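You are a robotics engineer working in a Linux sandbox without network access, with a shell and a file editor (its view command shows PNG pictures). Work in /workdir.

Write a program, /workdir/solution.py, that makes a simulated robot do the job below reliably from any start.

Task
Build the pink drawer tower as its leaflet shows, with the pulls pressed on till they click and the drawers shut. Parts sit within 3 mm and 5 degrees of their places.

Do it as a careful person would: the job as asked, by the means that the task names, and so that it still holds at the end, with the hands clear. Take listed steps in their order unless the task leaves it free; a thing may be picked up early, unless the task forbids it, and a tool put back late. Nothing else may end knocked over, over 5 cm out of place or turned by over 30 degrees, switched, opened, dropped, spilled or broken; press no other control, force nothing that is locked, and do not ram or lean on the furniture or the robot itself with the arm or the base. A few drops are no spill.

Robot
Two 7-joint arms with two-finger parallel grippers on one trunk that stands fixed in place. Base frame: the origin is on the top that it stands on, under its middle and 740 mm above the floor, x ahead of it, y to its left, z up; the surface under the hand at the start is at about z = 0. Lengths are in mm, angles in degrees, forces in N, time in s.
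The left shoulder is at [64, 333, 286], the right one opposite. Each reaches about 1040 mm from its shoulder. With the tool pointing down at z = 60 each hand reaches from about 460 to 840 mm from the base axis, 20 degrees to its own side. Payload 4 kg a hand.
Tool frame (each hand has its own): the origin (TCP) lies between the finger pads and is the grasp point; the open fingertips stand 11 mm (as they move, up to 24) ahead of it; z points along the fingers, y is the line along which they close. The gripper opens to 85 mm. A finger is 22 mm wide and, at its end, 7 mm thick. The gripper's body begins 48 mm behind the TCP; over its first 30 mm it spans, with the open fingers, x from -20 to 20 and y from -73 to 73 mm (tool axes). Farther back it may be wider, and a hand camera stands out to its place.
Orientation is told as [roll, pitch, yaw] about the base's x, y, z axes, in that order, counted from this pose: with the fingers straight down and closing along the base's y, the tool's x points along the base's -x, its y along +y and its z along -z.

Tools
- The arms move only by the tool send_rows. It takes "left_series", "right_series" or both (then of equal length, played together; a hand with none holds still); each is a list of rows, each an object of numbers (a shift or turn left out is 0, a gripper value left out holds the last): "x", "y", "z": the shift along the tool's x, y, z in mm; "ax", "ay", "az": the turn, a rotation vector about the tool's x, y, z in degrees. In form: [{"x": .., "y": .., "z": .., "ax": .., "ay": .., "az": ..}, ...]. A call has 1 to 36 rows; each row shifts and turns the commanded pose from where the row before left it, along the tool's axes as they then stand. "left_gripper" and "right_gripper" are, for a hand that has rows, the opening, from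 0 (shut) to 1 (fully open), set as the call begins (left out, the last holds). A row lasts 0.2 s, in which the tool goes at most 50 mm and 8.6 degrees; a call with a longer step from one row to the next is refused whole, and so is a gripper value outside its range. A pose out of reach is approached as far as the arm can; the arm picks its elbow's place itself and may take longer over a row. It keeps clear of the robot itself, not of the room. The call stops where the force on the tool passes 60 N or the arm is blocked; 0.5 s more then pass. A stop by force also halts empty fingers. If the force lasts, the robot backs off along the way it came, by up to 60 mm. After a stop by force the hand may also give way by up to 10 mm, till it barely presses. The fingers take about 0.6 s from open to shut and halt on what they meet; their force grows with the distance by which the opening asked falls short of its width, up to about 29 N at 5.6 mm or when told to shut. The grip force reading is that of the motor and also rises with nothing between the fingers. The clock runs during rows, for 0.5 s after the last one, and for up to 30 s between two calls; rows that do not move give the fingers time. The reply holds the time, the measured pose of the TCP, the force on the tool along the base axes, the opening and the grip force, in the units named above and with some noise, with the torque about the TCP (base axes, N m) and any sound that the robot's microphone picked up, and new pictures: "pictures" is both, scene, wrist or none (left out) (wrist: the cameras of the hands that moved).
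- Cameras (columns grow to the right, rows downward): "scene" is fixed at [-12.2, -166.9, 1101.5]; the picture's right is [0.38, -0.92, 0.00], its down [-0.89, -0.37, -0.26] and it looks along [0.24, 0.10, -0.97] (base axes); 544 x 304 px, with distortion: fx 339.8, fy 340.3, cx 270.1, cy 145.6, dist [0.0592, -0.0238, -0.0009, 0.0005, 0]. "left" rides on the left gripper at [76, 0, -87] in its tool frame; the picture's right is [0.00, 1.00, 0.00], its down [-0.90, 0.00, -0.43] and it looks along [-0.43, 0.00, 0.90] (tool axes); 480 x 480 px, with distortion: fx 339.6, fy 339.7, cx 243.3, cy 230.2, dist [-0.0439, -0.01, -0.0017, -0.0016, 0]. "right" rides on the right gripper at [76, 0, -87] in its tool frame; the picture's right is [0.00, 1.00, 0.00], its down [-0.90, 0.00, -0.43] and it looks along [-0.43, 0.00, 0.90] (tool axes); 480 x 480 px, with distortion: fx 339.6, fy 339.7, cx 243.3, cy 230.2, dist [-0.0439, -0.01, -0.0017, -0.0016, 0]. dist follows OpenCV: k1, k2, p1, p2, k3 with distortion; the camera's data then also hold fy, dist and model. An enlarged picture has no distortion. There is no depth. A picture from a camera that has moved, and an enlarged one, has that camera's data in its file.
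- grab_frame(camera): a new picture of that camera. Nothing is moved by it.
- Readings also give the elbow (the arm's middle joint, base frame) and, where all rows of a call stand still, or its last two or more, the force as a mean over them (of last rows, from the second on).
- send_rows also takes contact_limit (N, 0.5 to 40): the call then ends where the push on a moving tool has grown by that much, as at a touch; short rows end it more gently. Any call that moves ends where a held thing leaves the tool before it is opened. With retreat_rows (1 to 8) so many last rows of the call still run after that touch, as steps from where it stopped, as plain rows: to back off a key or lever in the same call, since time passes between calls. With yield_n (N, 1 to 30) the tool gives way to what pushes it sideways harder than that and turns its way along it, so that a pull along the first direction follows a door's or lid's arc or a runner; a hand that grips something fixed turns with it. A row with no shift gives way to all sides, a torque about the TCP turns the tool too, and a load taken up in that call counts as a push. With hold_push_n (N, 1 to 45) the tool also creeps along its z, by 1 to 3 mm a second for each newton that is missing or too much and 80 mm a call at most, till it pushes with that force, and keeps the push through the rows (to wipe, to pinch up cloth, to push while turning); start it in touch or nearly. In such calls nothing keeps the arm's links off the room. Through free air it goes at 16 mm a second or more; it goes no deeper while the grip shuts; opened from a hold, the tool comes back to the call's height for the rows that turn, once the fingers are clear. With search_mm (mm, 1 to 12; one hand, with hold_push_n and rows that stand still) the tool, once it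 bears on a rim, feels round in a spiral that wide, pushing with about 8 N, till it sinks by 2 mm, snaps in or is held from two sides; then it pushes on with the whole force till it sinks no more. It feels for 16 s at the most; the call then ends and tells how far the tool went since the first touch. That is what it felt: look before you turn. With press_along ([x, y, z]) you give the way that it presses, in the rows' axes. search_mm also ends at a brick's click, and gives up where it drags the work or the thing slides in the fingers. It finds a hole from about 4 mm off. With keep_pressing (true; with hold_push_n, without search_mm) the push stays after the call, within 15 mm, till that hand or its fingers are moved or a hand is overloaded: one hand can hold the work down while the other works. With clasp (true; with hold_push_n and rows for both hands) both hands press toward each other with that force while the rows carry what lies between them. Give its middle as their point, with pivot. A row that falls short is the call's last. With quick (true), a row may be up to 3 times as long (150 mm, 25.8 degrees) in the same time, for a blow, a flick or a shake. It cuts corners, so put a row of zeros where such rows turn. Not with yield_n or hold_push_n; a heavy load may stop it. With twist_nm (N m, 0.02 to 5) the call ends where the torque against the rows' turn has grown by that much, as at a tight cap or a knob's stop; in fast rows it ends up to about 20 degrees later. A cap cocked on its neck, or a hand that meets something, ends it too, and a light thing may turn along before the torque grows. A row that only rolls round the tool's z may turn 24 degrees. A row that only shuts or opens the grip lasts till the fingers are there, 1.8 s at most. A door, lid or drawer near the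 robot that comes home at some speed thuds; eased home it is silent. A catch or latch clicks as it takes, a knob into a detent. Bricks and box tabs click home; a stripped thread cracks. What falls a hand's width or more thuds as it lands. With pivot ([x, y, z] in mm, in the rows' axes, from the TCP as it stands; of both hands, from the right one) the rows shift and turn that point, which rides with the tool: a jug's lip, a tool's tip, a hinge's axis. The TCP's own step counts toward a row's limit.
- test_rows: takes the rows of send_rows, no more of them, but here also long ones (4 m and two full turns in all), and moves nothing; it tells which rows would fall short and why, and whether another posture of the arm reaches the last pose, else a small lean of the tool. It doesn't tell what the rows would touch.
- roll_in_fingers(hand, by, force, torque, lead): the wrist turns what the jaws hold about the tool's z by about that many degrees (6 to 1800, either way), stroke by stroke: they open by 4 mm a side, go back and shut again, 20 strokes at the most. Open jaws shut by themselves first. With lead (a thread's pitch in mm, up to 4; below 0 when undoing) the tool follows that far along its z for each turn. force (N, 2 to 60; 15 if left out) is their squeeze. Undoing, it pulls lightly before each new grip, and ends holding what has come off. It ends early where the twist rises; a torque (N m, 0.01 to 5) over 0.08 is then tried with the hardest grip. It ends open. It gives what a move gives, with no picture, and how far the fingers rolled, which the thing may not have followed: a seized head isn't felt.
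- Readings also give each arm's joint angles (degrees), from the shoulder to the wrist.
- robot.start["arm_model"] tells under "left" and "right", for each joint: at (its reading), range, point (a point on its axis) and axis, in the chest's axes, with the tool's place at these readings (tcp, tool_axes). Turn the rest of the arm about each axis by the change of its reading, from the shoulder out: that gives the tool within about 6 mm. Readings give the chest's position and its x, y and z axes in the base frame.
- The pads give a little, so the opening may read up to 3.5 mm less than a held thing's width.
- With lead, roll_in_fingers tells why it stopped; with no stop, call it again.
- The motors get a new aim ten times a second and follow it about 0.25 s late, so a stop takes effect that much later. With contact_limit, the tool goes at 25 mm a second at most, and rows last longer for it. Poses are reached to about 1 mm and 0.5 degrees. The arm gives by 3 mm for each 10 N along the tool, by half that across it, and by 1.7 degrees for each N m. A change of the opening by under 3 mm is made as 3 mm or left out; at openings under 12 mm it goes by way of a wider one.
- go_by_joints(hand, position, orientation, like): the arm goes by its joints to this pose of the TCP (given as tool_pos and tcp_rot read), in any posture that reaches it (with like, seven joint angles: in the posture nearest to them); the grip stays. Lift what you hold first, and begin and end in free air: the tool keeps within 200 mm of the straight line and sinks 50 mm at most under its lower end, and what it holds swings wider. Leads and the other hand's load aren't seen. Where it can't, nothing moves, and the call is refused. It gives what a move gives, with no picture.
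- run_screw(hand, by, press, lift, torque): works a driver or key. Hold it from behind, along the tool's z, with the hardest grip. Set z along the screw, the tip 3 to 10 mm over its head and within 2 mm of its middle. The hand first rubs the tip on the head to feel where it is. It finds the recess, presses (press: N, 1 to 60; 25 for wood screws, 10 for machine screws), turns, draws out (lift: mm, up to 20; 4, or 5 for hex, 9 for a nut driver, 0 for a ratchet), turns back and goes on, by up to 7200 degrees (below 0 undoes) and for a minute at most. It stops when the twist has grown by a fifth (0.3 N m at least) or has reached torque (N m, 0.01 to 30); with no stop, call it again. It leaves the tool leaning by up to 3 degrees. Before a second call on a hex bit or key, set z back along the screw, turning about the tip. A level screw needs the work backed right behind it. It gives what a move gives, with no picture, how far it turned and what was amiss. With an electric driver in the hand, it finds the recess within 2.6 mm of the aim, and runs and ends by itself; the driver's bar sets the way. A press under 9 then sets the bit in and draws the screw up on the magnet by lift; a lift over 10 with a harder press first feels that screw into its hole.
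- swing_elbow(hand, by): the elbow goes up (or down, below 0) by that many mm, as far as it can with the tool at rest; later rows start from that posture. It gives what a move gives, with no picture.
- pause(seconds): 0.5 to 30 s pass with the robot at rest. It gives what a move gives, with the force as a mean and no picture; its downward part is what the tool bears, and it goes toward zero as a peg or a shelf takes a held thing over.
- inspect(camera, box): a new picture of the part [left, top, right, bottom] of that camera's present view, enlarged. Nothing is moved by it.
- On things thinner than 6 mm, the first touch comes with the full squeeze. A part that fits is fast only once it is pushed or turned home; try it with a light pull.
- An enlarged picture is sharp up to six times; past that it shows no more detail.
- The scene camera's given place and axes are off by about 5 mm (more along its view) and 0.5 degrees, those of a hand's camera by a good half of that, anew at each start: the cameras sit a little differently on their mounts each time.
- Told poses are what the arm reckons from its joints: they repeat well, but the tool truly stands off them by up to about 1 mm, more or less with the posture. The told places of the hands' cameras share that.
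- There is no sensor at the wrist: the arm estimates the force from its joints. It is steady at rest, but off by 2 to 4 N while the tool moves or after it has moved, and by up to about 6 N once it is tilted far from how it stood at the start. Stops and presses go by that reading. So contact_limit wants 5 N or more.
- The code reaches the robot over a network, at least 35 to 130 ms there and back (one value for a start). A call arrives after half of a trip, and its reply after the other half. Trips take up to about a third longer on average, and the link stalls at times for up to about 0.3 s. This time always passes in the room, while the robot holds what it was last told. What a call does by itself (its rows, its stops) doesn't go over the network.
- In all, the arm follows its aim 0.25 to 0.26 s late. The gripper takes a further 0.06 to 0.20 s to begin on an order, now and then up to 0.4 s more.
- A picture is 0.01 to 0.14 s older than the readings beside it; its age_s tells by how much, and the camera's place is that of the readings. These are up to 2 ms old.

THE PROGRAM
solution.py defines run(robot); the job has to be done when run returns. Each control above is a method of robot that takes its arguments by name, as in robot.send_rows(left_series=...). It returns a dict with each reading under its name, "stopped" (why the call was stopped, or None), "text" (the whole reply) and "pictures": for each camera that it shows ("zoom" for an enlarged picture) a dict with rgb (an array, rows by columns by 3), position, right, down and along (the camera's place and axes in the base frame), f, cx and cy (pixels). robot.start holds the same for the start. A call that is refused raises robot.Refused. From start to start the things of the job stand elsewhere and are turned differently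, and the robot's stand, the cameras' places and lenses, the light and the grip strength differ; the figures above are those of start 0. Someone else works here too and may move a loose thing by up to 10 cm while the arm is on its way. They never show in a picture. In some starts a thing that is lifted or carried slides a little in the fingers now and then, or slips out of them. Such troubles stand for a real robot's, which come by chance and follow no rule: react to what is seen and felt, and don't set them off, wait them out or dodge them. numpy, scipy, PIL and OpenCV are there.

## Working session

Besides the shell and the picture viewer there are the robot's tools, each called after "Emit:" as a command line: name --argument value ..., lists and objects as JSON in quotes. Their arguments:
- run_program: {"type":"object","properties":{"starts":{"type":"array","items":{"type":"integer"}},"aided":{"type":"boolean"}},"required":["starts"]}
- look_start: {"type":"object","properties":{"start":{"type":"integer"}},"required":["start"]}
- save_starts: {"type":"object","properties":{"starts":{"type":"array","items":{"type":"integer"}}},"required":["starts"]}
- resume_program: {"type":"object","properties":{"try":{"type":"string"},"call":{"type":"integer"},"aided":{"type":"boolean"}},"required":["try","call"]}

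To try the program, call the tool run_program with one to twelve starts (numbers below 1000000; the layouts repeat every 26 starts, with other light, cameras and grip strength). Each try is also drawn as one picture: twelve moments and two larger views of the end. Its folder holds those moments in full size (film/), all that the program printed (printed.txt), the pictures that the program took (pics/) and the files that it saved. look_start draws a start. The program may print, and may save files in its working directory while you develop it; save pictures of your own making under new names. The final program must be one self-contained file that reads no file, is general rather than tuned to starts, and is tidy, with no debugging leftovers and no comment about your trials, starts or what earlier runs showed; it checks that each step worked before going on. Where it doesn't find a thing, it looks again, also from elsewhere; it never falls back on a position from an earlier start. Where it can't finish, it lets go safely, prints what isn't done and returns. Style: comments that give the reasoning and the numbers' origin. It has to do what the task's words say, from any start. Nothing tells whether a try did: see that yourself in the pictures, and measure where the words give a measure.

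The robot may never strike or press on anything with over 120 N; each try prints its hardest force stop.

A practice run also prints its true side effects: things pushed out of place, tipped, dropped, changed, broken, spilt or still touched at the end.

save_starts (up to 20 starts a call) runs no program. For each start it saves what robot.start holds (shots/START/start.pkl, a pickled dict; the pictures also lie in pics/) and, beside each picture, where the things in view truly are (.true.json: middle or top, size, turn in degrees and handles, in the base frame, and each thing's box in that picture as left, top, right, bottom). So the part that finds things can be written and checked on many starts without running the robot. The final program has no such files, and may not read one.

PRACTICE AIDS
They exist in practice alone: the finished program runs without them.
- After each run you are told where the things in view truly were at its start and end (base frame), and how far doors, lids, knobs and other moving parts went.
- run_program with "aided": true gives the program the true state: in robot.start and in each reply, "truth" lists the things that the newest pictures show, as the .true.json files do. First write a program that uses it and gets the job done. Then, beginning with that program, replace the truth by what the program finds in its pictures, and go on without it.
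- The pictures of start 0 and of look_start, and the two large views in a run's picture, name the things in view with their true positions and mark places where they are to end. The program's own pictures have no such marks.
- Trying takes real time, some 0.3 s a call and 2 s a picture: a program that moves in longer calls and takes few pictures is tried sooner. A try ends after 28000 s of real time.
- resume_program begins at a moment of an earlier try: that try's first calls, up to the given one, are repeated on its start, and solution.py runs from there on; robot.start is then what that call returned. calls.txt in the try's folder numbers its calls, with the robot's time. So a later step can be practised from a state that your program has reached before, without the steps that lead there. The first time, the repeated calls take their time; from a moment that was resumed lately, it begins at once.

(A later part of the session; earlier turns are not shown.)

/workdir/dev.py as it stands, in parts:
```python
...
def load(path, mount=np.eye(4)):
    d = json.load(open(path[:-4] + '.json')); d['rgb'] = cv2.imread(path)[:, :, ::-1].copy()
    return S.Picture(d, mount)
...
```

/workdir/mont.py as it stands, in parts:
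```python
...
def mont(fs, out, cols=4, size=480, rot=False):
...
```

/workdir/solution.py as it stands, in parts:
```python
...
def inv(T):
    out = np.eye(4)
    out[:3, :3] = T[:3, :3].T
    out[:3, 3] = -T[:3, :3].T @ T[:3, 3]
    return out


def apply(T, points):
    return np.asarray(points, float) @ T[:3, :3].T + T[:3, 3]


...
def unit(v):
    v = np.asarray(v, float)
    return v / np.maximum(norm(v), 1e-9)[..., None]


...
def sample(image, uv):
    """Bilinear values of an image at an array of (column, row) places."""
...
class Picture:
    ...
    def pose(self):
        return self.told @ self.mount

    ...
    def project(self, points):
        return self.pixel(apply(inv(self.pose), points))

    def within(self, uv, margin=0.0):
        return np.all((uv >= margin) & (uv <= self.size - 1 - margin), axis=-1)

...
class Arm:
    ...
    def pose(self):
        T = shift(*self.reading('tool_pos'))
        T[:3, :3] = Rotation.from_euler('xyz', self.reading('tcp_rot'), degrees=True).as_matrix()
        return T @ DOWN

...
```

```bash
cd /workdir && cat src/30_vision.py
```

```text
# ------------------------------------------------------------------ pictures

# Hue ranges in degrees, and the least saturation, after the table has been brought to its own tint.
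WOOD = np.array([1.0, 0.76, 0.55])


def ramp(value, low, high):
    return np.clip((value - low) / (high - low), 0, 1)


def sample(image, uv):
    """Bilinear values of an image at an array of (column, row) places."""
    flat_uv = np.ascontiguousarray(uv, np.float32).reshape(-1, 2)
    count = len(flat_uv)
    grid = np.resize(flat_uv, (count // 1024 + 1, 1024, 2))
    values = cv2.remap(image, grid, None, cv2.INTER_LINEAR, borderMode=cv2.BORDER_REPLICATE)
    return values.reshape(-1, *image.shape[2:])[:count].reshape(uv.shape[:-1] + image.shape[2:])


class Picture:
    """A picture with its camera; `blinds` are (pose, boxes) of the robot's parts that stand in the view."""

    def __init__(self, data, mount=np.eye(4), blinds=()):
        self.told = np.eye(4)
        axes = np.c_[data['right'], data['down'], data['along']]
        self.told[:3, :3], self.told[:3, 3] = Rotation.from_matrix(axes).as_matrix(), data['position']
        self.mount, self.blinds = mount, list(blinds)
        self.f = np.array([data['f'], data.get('fy', data['f'])])
        self.centre = np.array([data['cx'], data['cy']])
        self.dist = np.asarray(data.get('dist', np.zeros(5)), float)
        self.rgb = np.asarray(data['rgb'])
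        self.size = np.array(self.rgb.shape[1::-1])
        self._cache = {}

    @property
    def pose(self):
        return self.told @ self.mount

    def pixel(self, local):
        """Pixels of points given in the camera's own frame."""
        xy = local[..., :2] / np.maximum(local[..., 2:], 1e-3)
        xy = np.clip(xy, -1.5, 1.5)  # the lens model folds back far outside the view
        x, y = xy[..., 0], xy[..., 1]
        k1, k2, p1, p2, k3 = self.dist
        r2 = x * x + y * y
        radial = 1 + r2 * (k1 + r2 * (k2 + r2 * k3))
        xy = np.stack([x * radial + 2 * p1 * x * y + p2 * (r2 + 2 * x * x),
                       y * radial + p1 * (r2 + 2 * y * y) + 2 * p2 * x * y], -1)
        return xy * self.f + self.centre

    def project(self, points):
        return self.pixel(apply(inv(self.pose), points))

    def within(self, uv, margin=0.0):
        return np.all((uv >= margin) & (uv <= self.size - 1 - margin), axis=-1)

    def ray(self, uv):
        K = np.array([[self.f[0], 0, self.centre[0]], [0, self.f[1], self.centre[1]], [0, 0, 1]])
        xy = cv2.undistortPoints(np.reshape(uv, (-1, 1, 2)).astype(float), K, self.dist).reshape(np.shape(uv))
        return unit(np.concatenate([xy, np.ones(xy.shape[:-1] + (1,))], -1) @ self.pose[:3, :3].T)

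    def on_level(self, uv, z):
        ray, eye = self.ray(uv), self.pose[:3, 3]
        return eye + ray * ((z - eye[2]) / np.minimum(ray[..., 2:], -1e-3))

    def _kept(self, key, make):
        if key not in self._cache:
            self._cache[key] = make()
        return self._cache[key]

    def logs(self):
        """Logarithms of the colours: shade and exposure then only add a constant."""
        return self._kept('logs', lambda: np.log(cv2.GaussianBlur(self.rgb.astype(np.float32), (0, 0), 0.8) + 6))

    def channels(self):
        """Brightness and two colour differences, in which edges are measured."""
        mix = np.array([[0.33, 0.33, 0.33], [0.5, -1.0, 0.5], [0.7, 0.0, -0.7]], np.float32)
        return self._kept('channels', lambda: self.logs() @ mix.T)

    def colour(self, name):
        """How surely each pixel has one of the kit's colours, from 0 to 1."""
        def make():
            r, g, b = np.moveaxis(self.logs(), -1, 0)
            if name == 'pink':
                return ramp(r - 2 * g + b, 0.15, 0.4) * ramp(r - g, 0.15, 0.3)
            if name == 'teal':
                return ramp(g - r, 0.25, 0.55) * ramp(b - g, -0.4, -0.25)
            if name == 'yellow':
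                return ramp(2 * g - r - b, 0.4, 0.7) * ramp(r - g, -0.1, 0.0)
            return ramp(np.maximum(abs(r - b), 2 * abs(r - g)), 0.42, 0.25)
        return self._kept(name, lambda: make().astype(np.float32))

    def edge_maps(self, blur):
        """For 8 directions: how near each pixel is to an edge that runs across that direction."""
        def make():
            c = self.channels()
            gx, gy = (cv2.Sobel(c, cv2.CV_32F, *d, scale=1 / 8) for d in ((1, 0), (0, 1)))
            xx, yy, xy = dot(gx, gx), dot(gy, gy), dot(gx, gy)
            across = 0.5 * np.arctan2(2 * xy, xx - yy)
            size = np.sqrt(xx + yy)
            strength = size / (size + 0.03) * (size >= 0.7 * cv2.dilate(size, np.ones((3, 3), np.uint8)))
            reach = cv2.getStructuringElement(cv2.MORPH_ELLIPSE, (2 * blur + 1,) * 2)
            return np.stack([cv2.GaussianBlur(cv2.dilate(strength * np.cos(across - a) ** 8, reach), (0, 0), 0.6 * blur)
                             for a in np.float32(np.arange(8) * np.pi / 8)])
        return self._kept(('edges', blur), make)


def hidden(points, eye, solids, grow=0.0):
    """Which points have one of the solids, (pose, boxes) each, between them and the eye."""
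    out = np.zeros(len(points), bool)
    for pose, boxes in solids:
        back = inv(pose)
        start = apply(back, points)[:, None]
        step = apply(back, eye) - start
        step = np.where(abs(step) < 1e-9, 1e-9, step)
        a, b = (boxes[:, 0] - grow - start) / step, (boxes[:, 1] + grow - start) / step
        enter, leave = np.minimum(a, b).max(-1), np.maximum(a, b).min(-1)
        out |= ((enter < leave) & (leave > 0) & (enter < 1)).any(-1)
    return out


class Outline:
    """The edge points of a group of parts that one picture should show.
    `members` are (shape, pose within the group); `others` are solids that may hide them."""

    def __init__(self, members, pose, picture, others=()):
        self.picture = picture
        eye = picture.pose[:3, 3]
        own = [(pose @ place, shape.boxes) for shape, place in members]
        found = []
        for shape, place in members:
            e, T = shape.edges, pose @ place
            point, tangent, n1, n2 = apply(T, e[:, :3]), *(e[:, k:k + 3] @ T[:3, :3].T for k in (3, 6, 9))
            view = unit(eye - point)
            f1, f2 = dot(n1, view), dot(n2, view)
            contour = (f1 > 0) != (f2 > 0)
            # On a bevel the contour lies where the view grazes it, and a crease in its middle.
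            out = unit(np.where(contour[:, None], n1 * abs(f2)[:, None] + n2 * abs(f1)[:, None], n1 + n2))
            point = point + e[:, 12:13] * (out - (n1 + n2) / (1 + dot(n1, n2))[:, None])
            keep = contour | ((f1 > 0) & (e[:, 13] == 0))
            keep &= picture.within(picture.project(point), 3) & (abs(dot(tangent, view)) < 0.985)
            rows = np.c_[point, tangent, out, contour, e[:, 14] * norm(np.cross(tangent, view)),
                         np.full(len(e), COLOURS.index(shape.colour))]
            found.append(rows[keep])
        rows = np.vstack(found)
        rows = rows[~hidden(rows[:, :3] + 0.5 * rows[:, 6:9], eye, own, -0.1)]
        rows = rows[~hidden(rows[:, :3] + 0.8 * unit(eye - rows[:, :3]), eye, others, 0.2)]
        rows = rows[~hidden(rows[:, :3], eye, picture.blinds, 1.0)]
        world = rows[:, :3]
        self.points, self.contour, self.length = apply(inv(pose), world), rows[:, 9] > 0, rows[:, 10]
        self.colours = rows[:, 11].astype(int)
        self.uv = picture.project(world)
        along = unit(picture.project(world + 0.1 * rows[:, 3:6]) - self.uv)
        normal = np.c_[along[:, 1], -along[:, 0]]
        outward = dot(picture.project(world + 0.1 * rows[:, 6:9]) - self.uv, normal) >= 0
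        self.normal = np.where(outward[:, None], normal, -normal)
        self.scale = picture.f[0] / norm(world - eye)  # pixels to the mm
        self.weight = self.length * np.where(self.contour, 1.0, 0.6)

    def colour_at(self, uv):
        """The colour map of each point's own part, at places shaped (..., points, 2)."""
        out = np.zeros(uv.shape[:-1], np.float32)
        for k in np.unique(self.colours):
            mine = self.colours == k
            out[..., mine] = sample(self.picture.colour(COLOURS[k]), uv[..., mine, :])
        return out

    def flow(self, pose, axes):
        """Pixels that each point moves for each of the six small motions in the frame `axes`."""
        local = apply(inv(axes) @ pose, self.points)
        base = self.picture.project(apply(axes, local))
        return np.stack([(self.picture.project(apply(axes @ nudge(0.01 * e), local)) - base) / 0.01 for e in np.eye(6)], -1)

    def peaks(self, reach):
        """Offsets along each point's normal, and how much each looks like this edge."""
        steps = np.arange(-reach - 1, reach + 1.01, 0.5)
        uv = self.uv + steps[:, None, None] * self.normal
        side = np.c_[-self.normal[:, 1], self.normal[:, 0]]
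        profile = sum(sample(self.picture.channels(), uv + k * side) for k in (-1.5, 0, 1.5)) / 3
        slope = norm(profile[2:] - profile[:-2])
        left, mid, right = slope[:-2], slope[1:-1], slope[2:]
        offset = steps[2:-2, None] + 0.25 * (left - right) / np.minimum(left - 2 * mid + right, -1e-6)
        uv = uv[2:-2]
        inner, outer = self.colour_at(uv - 2.5 * self.normal), self.colour_at(uv + 2.5 * self.normal)
        # A contour has the part's colour inside and counts more with another outside; a crease has it on both sides.
        fits = np.where(self.contour, inner * (1 - 0.35 * outer), np.sqrt(inner * outer))
        strength = mid ** 2 / (mid ** 2 + 0.02 ** 2) * (0.6 + 0.4 * mid / (mid + 0.1))
        return offset, np.where((mid > left) & (mid >= right), strength * fits, 0.0)


COLOURS = ['pink', 'white', 'yellow', 'teal']


def sweep(members, pose, pictures, others, axes, spans):
    """The best pose on a grid: `spans` gives (reach, step) for some of the six motions in the frame `axes`."""
    ticks = [np.arange(-int(r / s), int(r / s) + 1) * s for r, s in spans.values()]
    grid = np.array(list(itertools.product(*ticks)))
    score = np.zeros(len(grid))
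    for picture in pictures:
        o = Outline(members, pose, picture, others)
        if len(o.uv) < 8:
            continue
        flow = o.flow(pose, axes)[:, :, list(spans)]
        pixels_a_step = np.median(abs(np.einsum('nd,ndk->nk', o.normal, flow)) @ [s for _, s in spans.values()])
        maps = picture.edge_maps(int(np.clip(round(0.4 * pixels_a_step), 1, 4)))
        bins = np.round(np.arctan2(o.normal[:, 1], o.normal[:, 0]) / (np.pi / 8)).astype(int) % 8
        for part in np.array_split(np.arange(len(grid)), len(grid) // 1500 + 1):
            uv = o.uv + np.einsum('ndk,gk->gnd', flow, grid[part])
            col, row = (np.clip(np.round(uv[..., k]).astype(int), 0, picture.size[k] - 1) for k in (0, 1))
            inner = o.colour_at(uv - (0.7 * o.scale + 1.5)[:, None] * o.normal)
            outer = o.colour_at(uv + (0.7 * o.scale + 1.5)[:, None] * o.normal)
            edge = maps[bins, row, col]
            score[part] += (edge * (0.3 + 0.7 * inner) + 0.5 * o.contour * (inner - outer)) @ o.weight
    six = np.zeros(6)
    six[list(spans)] = grid[np.argmax(score)]
    return tidy(axes @ nudge(six) @ inv(axes) @ pose)


def pull_of_edges(o, width):
    """Each point's offset to its likeliest edge, and the trust in it."""
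    offset, strength = o.peaks(np.ceil(2.5 * width))
    likely = strength * np.exp(-0.5 * (offset / width) ** 2)
    best, columns = likely.argmax(0), np.arange(len(o.uv))
    return offset[best, columns], likely[best, columns]


def edge_weights(o, trust):
    """Errors of neighbouring points go together: 20 mm of edge count as one reading good to 0.15 mm or half a pixel."""
    return trust * o.weight / 20 / (0.5 ** 2 + (0.15 * o.scale) ** 2)


class Fit:
    """Moves a group of parts till its edges lie on those of the pictures.
    `spread` is the doubt of `prior` in the six motions of the frame `axes`.
    Gives pose, match (the share of the edges that was found) and seen (their length)."""

    WIDTHS = (3.0, 3.0, 2.0, 2.0, 1.4, 1.0, 1.0, 1.0)

    def __init__(self, members, prior, pictures, spread, others=(), axes=None, spans=None):
        axes = prior if axes is None else axes
        to_axes, pose = inv(prior) @ axes, prior
        if spans:
            pose = sweep(members, pose, pictures, others, axes, spans)
        stiffness = np.diag(1 / np.square(spread))
        for width in self.WIDTHS:
            here = pose @ to_axes
            H, g = stiffness.copy(), -stiffness @ six_of(inv(axes) @ here)
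            found, self.seen, self.pairs = 0.0, 0.0, []
            for picture in pictures:
                o = Outline(members, pose, picture, others)
                if len(o.uv) == 0:
                    continue
                offset, trust = pull_of_edges(o, width)
                J, w = np.einsum('nd,ndk->nk', o.normal, o.flow(pose, here)), edge_weights(o, trust)
                H, g = H + J.T @ (J * w[:, None]), g + J.T @ (w * offset)
                found, self.seen = found + trust @ o.weight, self.seen + o.weight.sum()
                self.pairs.append((o, o.uv + offset[:, None] * o.normal, w))
            pose = tidy(here @ nudge(np.linalg.solve(H, g)) @ inv(to_axes))
        self.pose, self.match = pose, found / max(self.seen, 1e-9)
        self.doubt = np.sqrt(np.diag(np.linalg.inv(H)))


def fit_mount(groups):
    """The camera's true place on its mount. Each group is a list of fits of one level thing, each to one picture,
    with the hand turned different ways. The mount is off by about 3 mm and 0.3 degrees."""
    mount, poses = np.eye(4), [group[0].pose for group in groups]
    heights = [round(p[2, 3] / 8) * 8 for p in poses]
    stiffness = np.diag(1 / np.square([3, 3, 3, 0.3, 0.3, 0.3] + [50, 50, 0.3, 0.1, 0.1, 20] * len(groups)))
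    for _ in range(4):
        off_level = [six_of(inv(flat(*p[:2, 3], z, yaw_of(p))) @ p) for p, z in zip(poses, heights)]
        H, g = stiffness.copy(), -stiffness @ np.concatenate([six_of(mount)] + off_level)
        for k, (group, pose) in enumerate(zip(groups, poses)):
            for o, targets, w in (pair for fit in group for pair in fit.pairs):
                o.picture.mount = mount
                J = np.zeros((len(w), len(g)))
                J[:, :6] = -np.einsum('nd,ndk->nk', o.normal, o.flow(pose, o.picture.pose))
                J[:, 6 * k + 6:6 * k + 12] = np.einsum('nd,ndk->nk', o.normal, o.flow(pose, pose))
                miss = dot(targets - o.picture.project(apply(pose, o.points)), o.normal)
                H, g = H + J.T @ (J * w[:, None]), g + J.T @ (w * miss)
        step = np.linalg.solve(H, g).reshape(-1, 6)
        mount, poses = mount @ nudge(step[0]), [p @ nudge(s) for p, s in zip(poses, step[1:])]
    return mount, poses
```

```bash
cd /workdir && cat src/40_robot.py dev.py mont.py build.sh && tail -120 tmp/survey_prog.py
```

```text
# ------------------------------------------------------------------ the robot's own shape


def tip_ahead(opening):
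    """How far the fingertips stand ahead of the TCP (found by touching the table)."""
    return float(np.interp(opening, [0, 12, 25, 38, 51, 68, 85], [24.2, 24.5, 24.0, 23.0, 20.8, 16.9, 11.0]))


def finger_boxes(opening):
    """Pads, finger backs and their linkage in the tool frame."""
    tip, half = tip_ahead(opening), opening / 2
    knuckle, crank = half + 32, 63 + 0.14 * opening
    boxes = []
    for k in (-1, 1):
        boxes += [[[-11, k * half, tip - 38], [11, k * (half + 7.5), tip]],
                  [[-8, k * (half + 7.5), tip - 38], [8, k * (half + 14), tip - 6]]]
        for z0, z1, wide in ((37, 50, 16), (50, 65, 20), (65, 80, 20), (80, 110, 20)):
            outer = np.interp(z1, [45, 90], [knuckle, crank])
            inner = np.interp(z1, [42, 85], [half, min(half, 6)])
            boxes.append([[-wide, k * inner, tip - z1], [wide, k * outer, tip - z0]])
    boxes.append([[-20, -40, -78], [20, 40, -48]])
    return np.sort(np.array(boxes, float), axis=1)


# The gripper's round body, the hand camera on its bracket, and the wrist.
WRIST_BOXES = np.array([[[-38, -27, -150], [38, 27, -78]], [[-27, -38, -150], [27, 38, -78]],
                        [[38, -25, -135], [105, 25, -72]], [[-46, -46, -250], [46, 46, -150]],
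                        [[46, -45, -200], [85, 45, -135]]], float)


def skin(boxes, spacing):
    """Points on the faces of boxes."""
    out = []
    for low, high in boxes:
        ticks = [np.linspace(a, b, int(np.ceil((b - a) / spacing)) + 1) for a, b in zip(low, high)]
        grid = np.stack(np.meshgrid(*ticks), -1).reshape(-1, 3)
        out.append(grid[((grid == low) | (grid == high)).any(1)])
    return np.vstack(out)


def box_distance(points, boxes):
    """From each point to the nearest of the boxes; below zero inside."""
    out = abs(points[:, None] - boxes.mean(1)) - (boxes[:, 1] - boxes[:, 0]) / 2
    return (norm(np.maximum(out, 0)) + np.minimum(out.max(-1), 0)).min(1)


class Chain:
    """One arm's joints, to know beforehand what it reaches and where its links go."""

    def __init__(self, model, chest):
        self.at, self.range = np.array(model['at']), np.array(model['range'])
        self.points, self.axes = apply(chest, model['point']), unit(np.array(model['axis']) @ chest[:3, :3].T)
        home = shift(*model['tcp'])
        home[:3, :3] = np.array(model['tool_axes']).T
        self.home = tidy(chest @ home)
        self.shoulder = np.r_[self.points[0, :2], self.points[1, 2]]

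    def forward(self, q):
        """For rows of joint angles: the joints' points and axes, and the tool's pose."""
        R, t = np.tile(np.eye(3), (len(q), 1, 1)), np.zeros((len(q), 3))
        points, axes = [], []
        for point, axis, angle in zip(self.points, self.axes, (q - self.at).T):
            points.append(R @ point + t)
            axes.append(R @ axis)
            R = R @ Rotation.from_rotvec(angle[:, None] * axis, degrees=True).as_matrix()
            t = points[-1] - R @ point
        tool = np.tile(np.eye(4), (len(q), 1, 1))
        tool[:, :3, :3], tool[:, :3, 3] = R @ self.home[:3, :3], R @ self.home[:3, 3] + t
        return np.stack(points, 1), np.stack(axes, 1), tool

    def solve(self, goals):
        """Joint angles with the elbow straight up (joint 3 at 0), and by how many degrees each stays clear of its ends."""
        goals = np.asarray(goals)
        wrist = goals[:, :3, 3] - 310 * goals[:, :3, 2] - self.shoulder
        q = np.tile([0.0, 30, 0, 90, 0, 60, 0], (len(goals), 1))
        q[:, 0] = np.degrees(np.arctan2(wrist[:, 1], wrist[:, 0])) * np.sign(self.axes[0, 2])
        free = [0, 1, 3, 4, 5]
        for _ in range(24):
            points, axes, tool = self.forward(q)
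            ahead = tool[:, None, :3, 2]
            miss = np.c_[goals[:, :3, 3] - tool[:, :3, 3], 300 * (goals[:, :3, 2] - tool[:, :3, 2])]
            J = np.concatenate([np.cross(axes, tool[:, None, :3, 3] - points), 300 * np.cross(axes, ahead)], -1)[:, free]
            step = np.degrees(np.linalg.solve(J @ J.transpose(0, 2, 1) + 50 * np.eye(5), J @ miss[..., None])[..., 0])
            q[:, free] += step * np.minimum(1, 20 / np.maximum(abs(step).max(1, keepdims=True), 1e-9))
            if abs(step).max() < 0.05:
                break
        roll = np.arctan2(dot(np.cross(tool[:, :3, 0], goals[:, :3, 0]), axes[:, 6]), dot(tool[:, :3, 0], goals[:, :3, 0]))
        q[:, 6] = np.degrees(roll)
        room = np.minimum(q - self.range[:, 0], self.range[:, 1] - q)
        room[:, 3] = np.minimum(room[:, 3], (q[:, 3] - 12) / 2)  # a stretched elbow has no reach to spare
        room[:, 5] = np.minimum(room[:, 5], q[:, 5] - 5)  # and a straight wrist can't turn every way
        return q, np.where(norm(miss) < 3, room.min(1), -norm(miss))

    def spine(self, q):
        """Points along the middle of the links, from the arm's foot to the wrist; the links are about 50 mm round them."""
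        points = self.forward(np.atleast_2d(q))[0]
        ends = [points[:, 0] * [1, 1, 0]] + [points[:, k] for k in (1, 3, 5, 6)]
        return np.concatenate([a[:, None] + (b - a)[:, None] * np.linspace(0, 1, 10)[:, None] for a, b in zip(ends, ends[1:])], 1)


# ------------------------------------------------------------------ moving


def between(a, b, mm, degrees):
    """Poses on the straight way from a to b (b included), with steps no longer than given."""
    rv = rotvec(inv(a) @ b)
    n = int(max(1, np.ceil(norm(b[:3, 3] - a[:3, 3]) / mm), np.ceil(norm(rv) / degrees)))
    return [shift(*(b[:3, 3] - a[:3, 3]) * k / n) @ a @ turn(rv * k / n) for k in range(1, n + 1)]


class Arm:
    """One arm: its readings, and the pose last commanded, on which rows build."""

    def __init__(self, rig, name):
        self.rig, self.name = rig, name
        start = rig.robot.start
        chest = shift(*start['chest position'])
        chest[:3, :3] = np.array(start['chest axes']).T
        self.chain = Chain(start['arm_model'][name], chest)
        self.aim, self.mount, self.held, self.grasp = self.pose, np.eye(4), None, None
        self.told_camera = inv(self.pose) @ Picture(start['pictures'][name]).told

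    def reading(self, key):
        return np.array(self.rig.reply[f'{self.name}_{key}'], float)

    @property
    def pose(self):
        T = shift(*self.reading('tool_pos'))
        T[:3, :3] = Rotation.from_euler('xyz', self.reading('tcp_rot'), degrees=True).as_matrix()
        return T @ DOWN

    @property
    def opening(self):
        return float(self.reading('gripper_width'))

    @property
    def joints(self):
        return self.reading('joint angles')

    @property
    def camera(self):
        """The camera's pose in the tool frame."""
        return self.told_camera @ self.mount

    def send(self, poses, opening=None, **options):
        """Plays the poses as rows. Returns why the arm stopped, or None."""
        if opening is not None:
            options[f'{self.name}_gripper'] = float(np.clip(opening / 85, 0, 1))
        for first in range(0, len(poses), 36):
            rows = []
            for pose in poses[first:first + 36]:
                step = np.round(six_of(inv(self.aim) @ pose), 3)
                rows.append(dict(zip(('x', 'y', 'z', 'ax', 'ay', 'az'), map(float, step))))
                self.aim = tidy(self.aim @ nudge(step))
            stopped = self.rig.call('send_rows', **{f'{self.name}_series': rows}, **options)
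            if stopped:
                self.aim = self.pose
                return stopped
        return None

    def line(self, goal, mm=30.0, degrees=7.0, **options):
        return self.send(between(self.aim, goal, mm, degrees), **options)

    def fingers(self, opening):
        """The fingers need 0.6 s and may start 0.6 s late; the call itself adds 0.5 s."""
        return self.send([self.aim] * 4, opening)

    def snap(self, box=None):
        """A picture of the whole view, or an enlarged one of a box in it."""
        robot = self.rig.robot
        if box is None:
            data = robot.grab_frame(camera=self.name)['pictures'][self.name]
        else:
            data = robot.inspect(camera=self.name, box=[int(v) for v in box])['pictures']['zoom']
        return Picture(data, self.mount, self.rig.blinds())


class Rig:
    """The robot with its last readings."""

    def __init__(self, robot):
        self.robot, self.reply = robot, robot.start
        self.arms = [Arm(self, 'left'), Arm(self, 'right')]

    def call(self, name, **arguments):
        self.reply = getattr(self.robot, name)(**arguments)
        return self.reply['stopped']

    def other(self, arm):
        return self.arms[arm is self.arms[0]]

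    def blinds(self):
        """What of the robot may stand in a hand camera's view: the fingers, the arms' feet and the camera post."""
        feet = [[[x - 55, y - 55, 0], [x + 55, y + 55, 350]] for x, y, _ in (arm.chain.shoulder for arm in self.arms)]
        return [(arm.pose, finger_boxes(arm.opening)) for arm in self.arms] + [(np.eye(4), np.array(feet + [POST], float))]


POST = [[-80, -60, 0], [70, 60, 160]]  # the clamp of the camera post between the arms

import json, glob, cv2, numpy as np, os
import solution as S
def load(path, mount=np.eye(4)):
    d = json.load(open(path[:-4] + '.json')); d['rgb'] = cv2.imread(path)[:, :, ::-1].copy()
    return S.Picture(d, mount)
def overlay(pic, members, pose, others=(), k=2, img=None):
    im = cv2.resize(pic.rgb[:, :, ::-1], None, fx=k, fy=k, interpolation=cv2.INTER_CUBIC) if img is None else img
    o = S.Outline(members, pose, pic, others)
    if len(o.uv):
        off, tr = S.pull_of_edges(o, 1.0)
        for uv, t in zip(o.uv, tr):
            cv2.circle(im, tuple(np.round(((uv + .5) * k - .5)*8).astype(int)), 8, (0, 255, 0) if t > 0.35 else (255, 80, 0), -1, cv2.LINE_AA, 3)
    return im
def one(kind): return [(S.SHAPES[kind], np.eye(4))]
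import cv2, sys, glob, numpy as np
def mont(fs, out, cols=4, size=480, rot=False):
    ims=[]
    for f in fs:
        im=cv2.imread(f) if isinstance(f,str) else f
        if rot: im=im[::-1,::-1].copy()
        s=size/max(im.shape[:2]); im=cv2.resize(im,None,fx=s,fy=s,interpolation=cv2.INTER_CUBIC if s>1 else cv2.INTER_AREA)
        c=np.zeros((size,size,3),np.uint8); c[:im.shape[0],:im.shape[1]]=im[:size,:size]
        if isinstance(f,str): cv2.putText(c,f.split('/')[-1][:-4],(3,14),0,0.45,(0,255,255),1)
        ims.append(c)
    while len(ims)%cols: ims.append(np.zeros_like(ims[0]))
    cv2.imwrite(out,np.vstack([np.hstack(ims[i:i+cols]) for i in range(0,len(ims),cols)]))
if __name__=='__main__':
    mont(sys.argv[4:], sys.argv[1], int(sys.argv[2]), int(sys.argv[3]))
#!/bin/bash
cd /workdir; cat src/*.py > solution.py
        return self.reading('joint angles')

    @property
    def camera(self):
        """The camera's pose in the tool frame."""
        return self.told_camera @ self.mount

    def send(self, poses, opening=None, **options):
        """Plays the poses as rows. Returns why the arm stopped, or None."""
        if opening is not None:
            options[f'{self.name}_gripper'] = float(np.clip(opening / 85, 0, 1))
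        for first in range(0, len(poses), 36):
            rows = []
            for pose in poses[first:first + 36]:
                step = np.round(six_of(inv(self.aim) @ pose), 3)
                rows.append(dict(zip(('x', 'y', 'z', 'ax', 'ay', 'az'), map(float, step))))
                self.aim = tidy(self.aim @ nudge(step))
            stopped = self.rig.call('send_rows', **{f'{self.name}_series': rows}, **options)
            if stopped:
                self.aim = self.pose
                return stopped
        return None

    def line(self, goal, mm=30.0, degrees=7.0, **options):
        return self.send(between(self.aim, goal, mm, degrees), **options)

    def fingers(self, opening):
        """The fingers need 0.6 s and may start 0.6 s late; the call itself adds 0.5 s."""
        return self.send([self.aim] * 4, opening)

    def snap(self, box=None):
        """A picture of the whole view, or an enlarged one of a box in it."""
        robot = self.rig.robot
        if box is None:
            data = robot.grab_frame(camera=self.name)['pictures'][self.name]
        else:
            data = robot.inspect(camera=self.name, box=[int(v) for v in box])['pictures']['zoom']
        return Picture(data, self.mount, self.rig.blinds())


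class Rig:
    """The robot with its last readings."""

    def __init__(self, robot):
        self.robot, self.reply = robot, robot.start
        self.arms = [Arm(self, 'left'), Arm(self, 'right')]

    def call(self, name, **arguments):
        self.reply = getattr(self.robot, name)(**arguments)
        return self.reply['stopped']

    def other(self, arm):
        return self.arms[arm is self.arms[0]]

    def blinds(self):
        """What of the robot may stand in a hand camera's view: the fingers, the arms' feet and the camera post."""
        feet = [[[x - 55, y - 55, 0], [x + 55, y + 55, 350]] for x, y, _ in (arm.chain.shoulder for arm in self.arms)]
        return [(arm.pose, finger_boxes(arm.opening)) for arm in self.arms] + [(np.eye(4), np.array(feet + [POST], float))]


POST = [[-80, -60, 0], [70, 60, 160]]  # the clamp of the camera post between the arms


def tool_at(x, y, z, heading, pitch=0.0):
    return flat(x, y, z, heading) @ turn(Y, pitch) @ DOWN

def travel(arm, goal):
    """provisional: straight, yaw by joint 7"""
    a = arm.aim
    q = arm.chain.solve([a, goal])[0]
    d0 = wrap(yaw_of(goal @ DOWN) - yaw_of(a @ DOWN))
    for d in sorted([d0, d0 + 360, d0 - 360], key=abs):
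        n = int(max(abs(d) / 7, norm(goal[:3, 3] - a[:3, 3]) / 40, 3)) + 1
        rv = rotvec(inv(a) @ turn(Z, -d) @ goal)
        path = []
        for s in np.arange(1, n + 1) / n:
            T = turn(Z, d * s) @ a @ turn(rv * s); T[:3, 3] = a[:3, 3] + s * (goal[:3, 3] - a[:3, 3]); path.append(T)
        q, room = arm.chain.solve(path)
        if abs(np.diff(np.r_[arm.joints[6], q[:, 6]])).max() < 100: break
    st = arm.send(path)
    if st: print(st)
    arm.send([arm.aim])

def run(robot):
    rig = Rig(robot); L, R = rig.arms
    import pickle
    meta = []
    def shot(arm, box=None):
        p = arm.snap(box); meta.append((arm.name, p.told, p.blinds, box)); return p
    far = L.pose[1, 3] > 300
    for arm in (R, L):
        arm.line(shift(0, 0, 340 - arm.aim[2, 3]) @ arm.aim)
    travel(R, tool_at(400, -420, 450, 90))
    pics = []
    for arm, ys in ((L, [-60, 70, 200, 300] + ([430, 560] if far else [])), (R, [-60, -190, -320, -450])):
        k = 1 if arm is L else -1
        for y in ys:
            travel(arm, tool_at(330, y, 330, 90 * k, 8)); pics.append((arm, shot(arm)))
        for y in ys[::-1]:
            travel(arm, tool_at(500, y - k * 30, 330, -90 * k, 8)); pics.append((arm, shot(arm)))
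            p = pics[-1][1]
        if arm is L:
            travel(arm, tool_at(400, 280, 450, -90))
    # enlarged pictures of the teal things
    spots = []
    for arm, p in pics:
        n, lab, st, cen = cv2.connectedComponentsWithStats((p.colour('teal') > 0.5).astype(np.uint8))
        for i in range(1, n):
            if 150 < st[i, 4] < 4000: spots.append(p.on_level(cen[i], 10))
    spots = np.array(spots); good = []
    while len(spots) and len(good) < 4:
        cnt = (norm(spots[:, None] - spots) < 14).sum(1); b = spots[cnt.argmax()]
        if cnt.max() >= 2: good.append(spots[norm(spots - b) < 14].mean(0))
        spots = spots[norm(spots - b) > 30]
    for g in good:
        travel(R, tool_at(np.clip(g[0], 380, 540), min(g[1], 100) - 20, 300, 100, 8))
        p = Picture(robot.start['pictures']['right']); p.told = R.pose @ R.told_camera
        u = np.clip(p.project(g), 40, 440)
        shot(R, [u[0] - 40, u[1] - 40, u[0] + 40, u[1] + 40])
    pickle.dump((meta, good), open('meta.pkl', 'wb'))
```

View /workdir/start0/pics/000_scene.png

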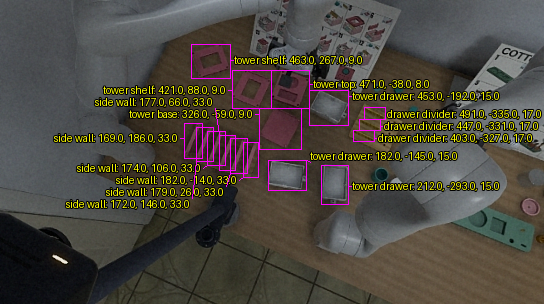

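```bash
cd /workdir && ls runs runs/009_start0 runs/009_start0/pics | head -80; python3 mont.py tmp/m.png 5 384 runs/009_start0/pics/*.png
```

```text
runs:
003_start21
004_start21
005_start21
006_start21
007_start21
008_start18
008_start21
009_start0
009_start1
009_start10
009_start11
009_start2
009_start3
009_start4
009_start5
009_start6
009_start7
009_start8
009_start9
010_start12
010_start13
010_start14
010_start15
010_start16
010_start17
010_start19
010_start20
010_start22
010_start23
010_start24
010_start25

runs/009_start0:
calls.txt
film
film.png
meta.pkl
pics
printed.txt
solution.py

runs/009_start0/pics:
000_left.json
000_left.png
000_right.json
000_right.png
000_scene.json
000_scene.png
008_left.json
008_left.png
012_left.json
012_left.png
015_left.json
015_left.png
019_left.json
019_left.png
023_left.json
023_left.png
026_left.json
026_left.png
030_left.json
030_left.png
033_left.json
033_left.png
040_right.json
040_right.png
043_right.json
043_right.png
047_right.json
047_right.png
050_right.json
050_right.png
054_right.json
054_right.png
057_right.json
057_right.png
061_right.json
061_right.png
064_right.json
```

View /workdir/tmp/m.png

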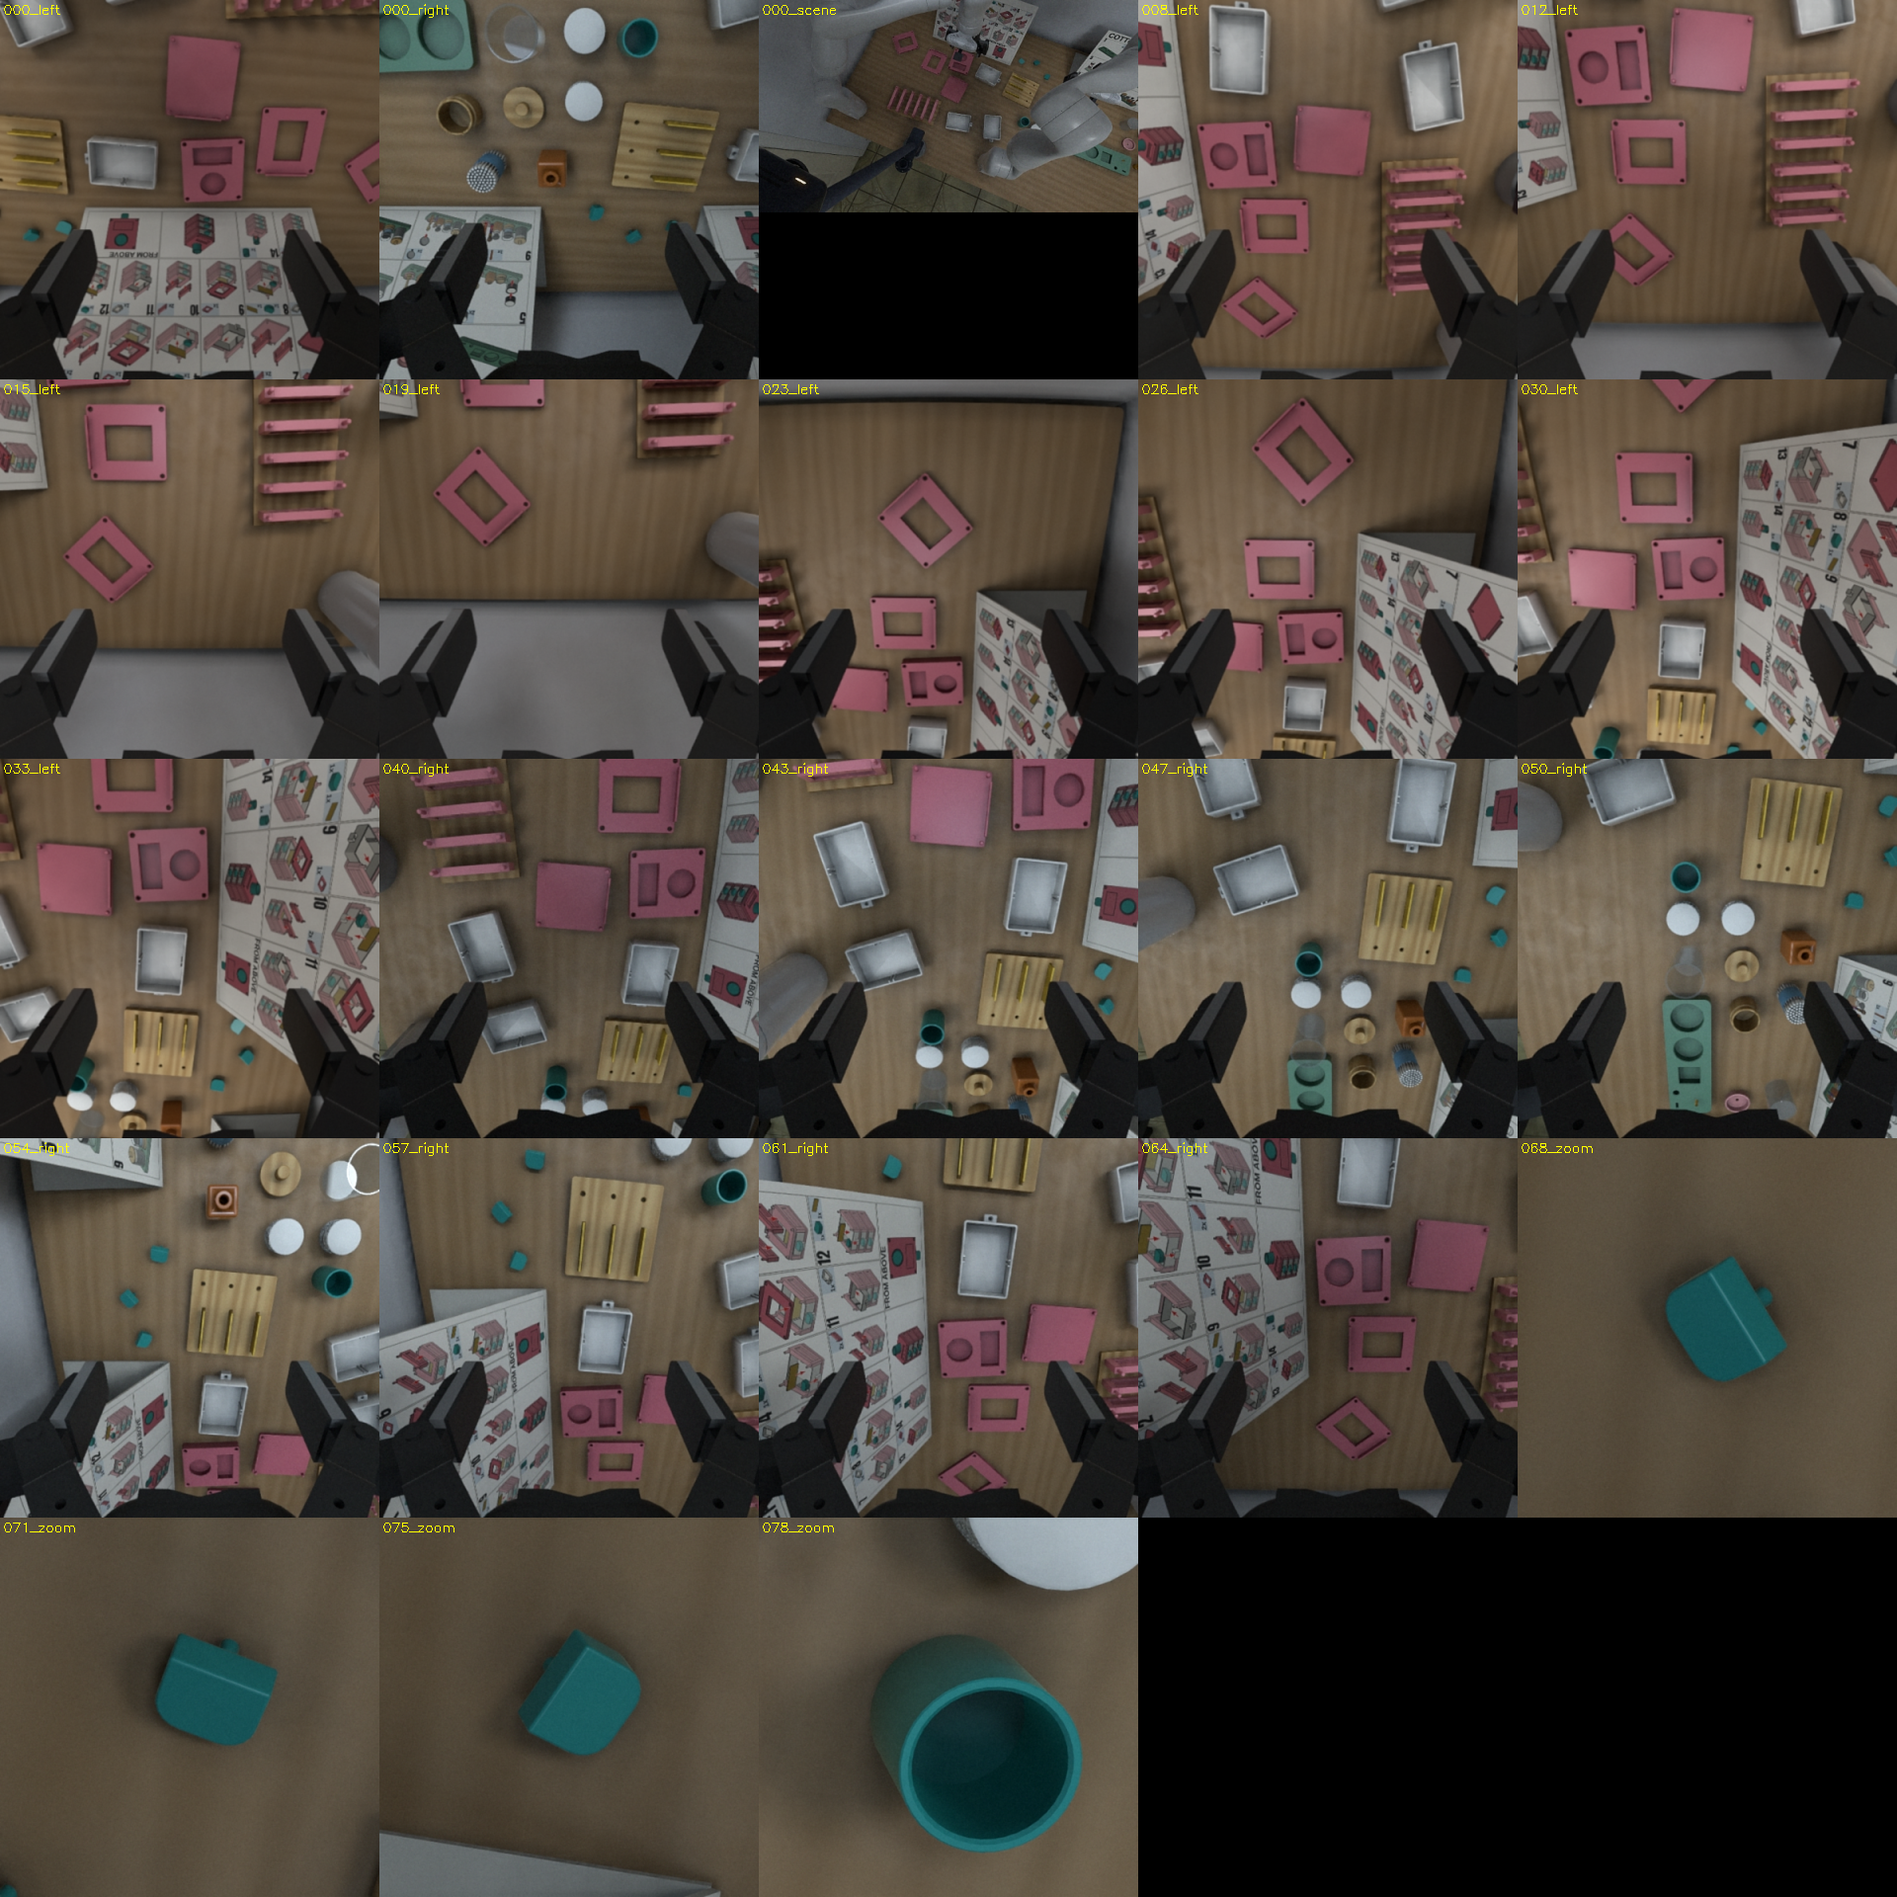

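```bash
cd /workdir && cat > data.py <<'EOF'
import glob, pickle, json, cv2, numpy as np, os
import solution as S, dev
def rundir(n):
    for p in ('008', '009', '010'):
        d = f'runs/{p}_start{n}'
        if os.path.exists(d + '/meta.pkl'): return d
def survey(n):
    d = rundir(n)
    meta, good = pickle.load(open(d + '/meta.pkl', 'rb'))
    fs = sorted(f for f in glob.glob(d + '/pics/*.png') if not os.path.basename(f).startswith('000'))
    wide, zoom = [], []
    for f, (arm, told, blinds, box) in zip(fs, meta):
        p = dev.load(f); p.blinds = blinds; p.arm = arm; p.file = f
        (wide if box is None else zoom).append(p)
    return wide, zoom
def truth(n):
    out = {}
    for f in glob.glob(f'shots/{n}/pics/*.true.json'):
        t = json.load(open(f))
        for k in (t if isinstance(t, list) else t.get('things', t)):
            out[(k['name'], tuple(np.round(k.get('middle', k.get('top')))))] = k
    return list(out.values())
def start(n): return pickle.load(open(f'shots/{n}/start.pkl', 'rb'))
EOF
cat shots/0/pics/000_right.true.json | head -c 1500; echo
cat > t4.py <<'EOF'
import data, cv2, numpy as np, solution as S, sys
from mont import mont
ims=[]; zs=[]
for n in range(26):
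    wide, zoom = data.survey(n)
    xs = np.arange(0, 900, 2.0); ys = np.arange(850, -800, -2.0)
    G = np.stack(list(np.meshgrid(xs[::-1], ys, indexing='ij')) + [np.zeros((len(xs), len(ys)))], -1)
    best = np.full(G.shape[:2], -1.0); out = np.zeros(G.shape, np.uint8)
    for p in wide:
        uv = p.project(G); loc = S.apply(S.inv(p.pose), G)
        ok = p.within(uv, 1) & (loc[..., 2] > 0) & (abs(loc[...,0]/loc[...,2])<1) & (abs(loc[...,1]/loc[...,2])<1)
        ok &= ~((uv[...,1] > 280) & (abs(uv[...,0]-243) > 110)) & (uv[...,1] < 435)
        v = S.unit(p.pose[:3, 3] - G)[..., 2] * ok
        m = (v > best) & ok
        out[m] = S.sample(p.rgb, uv)[m]; best[m] = v[m]
    out = np.clip(out[..., ::-1].astype(float) * 1.4, 0, 255).astype(np.uint8).copy()
    for x in range(0, 900, 100):
        cv2.putText(out, str(x), (0, int((898 - x) / 2)), 0, 0.35, (0, 255, 255), 1)
    for y in range(-700, 900, 100):
        cv2.putText(out, str(y), (int((850 - y) / 2), 445), 0, 0.35, (0, 255, 255), 1)
    cv2.putText(out, str(n), (40, 30), 0, 1, (0, 255, 0), 2)
    ims.append(out)
    for z in zoom:
        im = z.rgb[..., ::-1].copy(); cv2.putText(im, str(n), (10, 50), 0, 1.6, (0, 255, 0), 3); zs.append(im)
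for k in range(0, 26, 8):
    s = ims[k:k+8]
    while len(s) % 2: s.append(s[0]*0)
    cv2.imwrite(f'tmp/mos{k//8}.png', np.vstack([np.hstack(s[i:i+2]) for i in range(0, len(s), 2)]))
mont(zs, 'tmp/zooms.png', 12, 160)
EOF
python3 t4.py
```

```text
{"time_s": 0.0, "things": [{"name": "tower base", "centre": [326.0, -59.0, 9.0], "size": [102.0, 112.0, 18.0], "yaw": -95.0, "tilt": 0, "foot_top_z": [0.0, 18.0]}, {"name": "side wall", "centre": [182.0, -14.0, 33.0], "size": [12.0, 112.0, 49.0], "yaw": -86.0, "tilt": 0, "foot_top_z": [8.0, 57.0]}, {"name": "side wall", "centre": [179.0, 26.0, 33.0], "size": [12.0, 112.0, 49.0], "yaw": -86.0, "tilt": 0, "foot_top_z": [8.0, 57.0]}, {"name": "tower drawer", "centre": [182.0, -145.0, 15.0], "size": [76.0, 119.0, 30.0], "yaw": 13.0, "tilt": 0, "foot_top_z": [0.0, 30.0]}, {"name": "drawer divider", "centre": [403.0, -327.0, 17.0], "size": [69.0, 3.0, 25.0], "yaw": -95.0, "tilt": 0, "foot_top_z": [4.0, 29.0], "box": [360, 152, 425, 165]}, {"name": "tower shelf", "centre": [421.0, 88.0, 9.0], "size": [102.0, 112.0, 17.0], "yaw": -90.0, "tilt": 0, "foot_top_z": [0.0, 17.0]}, {"name": "side wall", "centre": [177.0, 66.0, 33.0], "size": [12.0, 112.0, 49.0], "yaw": -86.0, "tilt": 0, "foot_top_z": [8.0, 57.0]}, {"name": "side wall", "centre": [174.0, 106.0, 33.0], "size": [12.0, 112.0, 49.0], "yaw": -86.0, "tilt": 0, "foot_top_z": [8.0, 57.0]}, {"name": "tower drawer", "centre": [212.0, -293.0, 15.0], "size": [76.0, 119.0, 30.0], "yaw": -73.0, "tilt": 0, "foot_top_z": [0.0, 30.0], "box": [411, -29, 499, 41]}, {"name": "drawer divider", "centre": [447.0, -331.0, 17.0], "size": [69.0, 3.0, 25.0], "yaw": -95.0, "tilt": 0, "foot_top_z": [4.0, 29.0], "box": [351, 189, 413, 202]}, {"name": "to
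```

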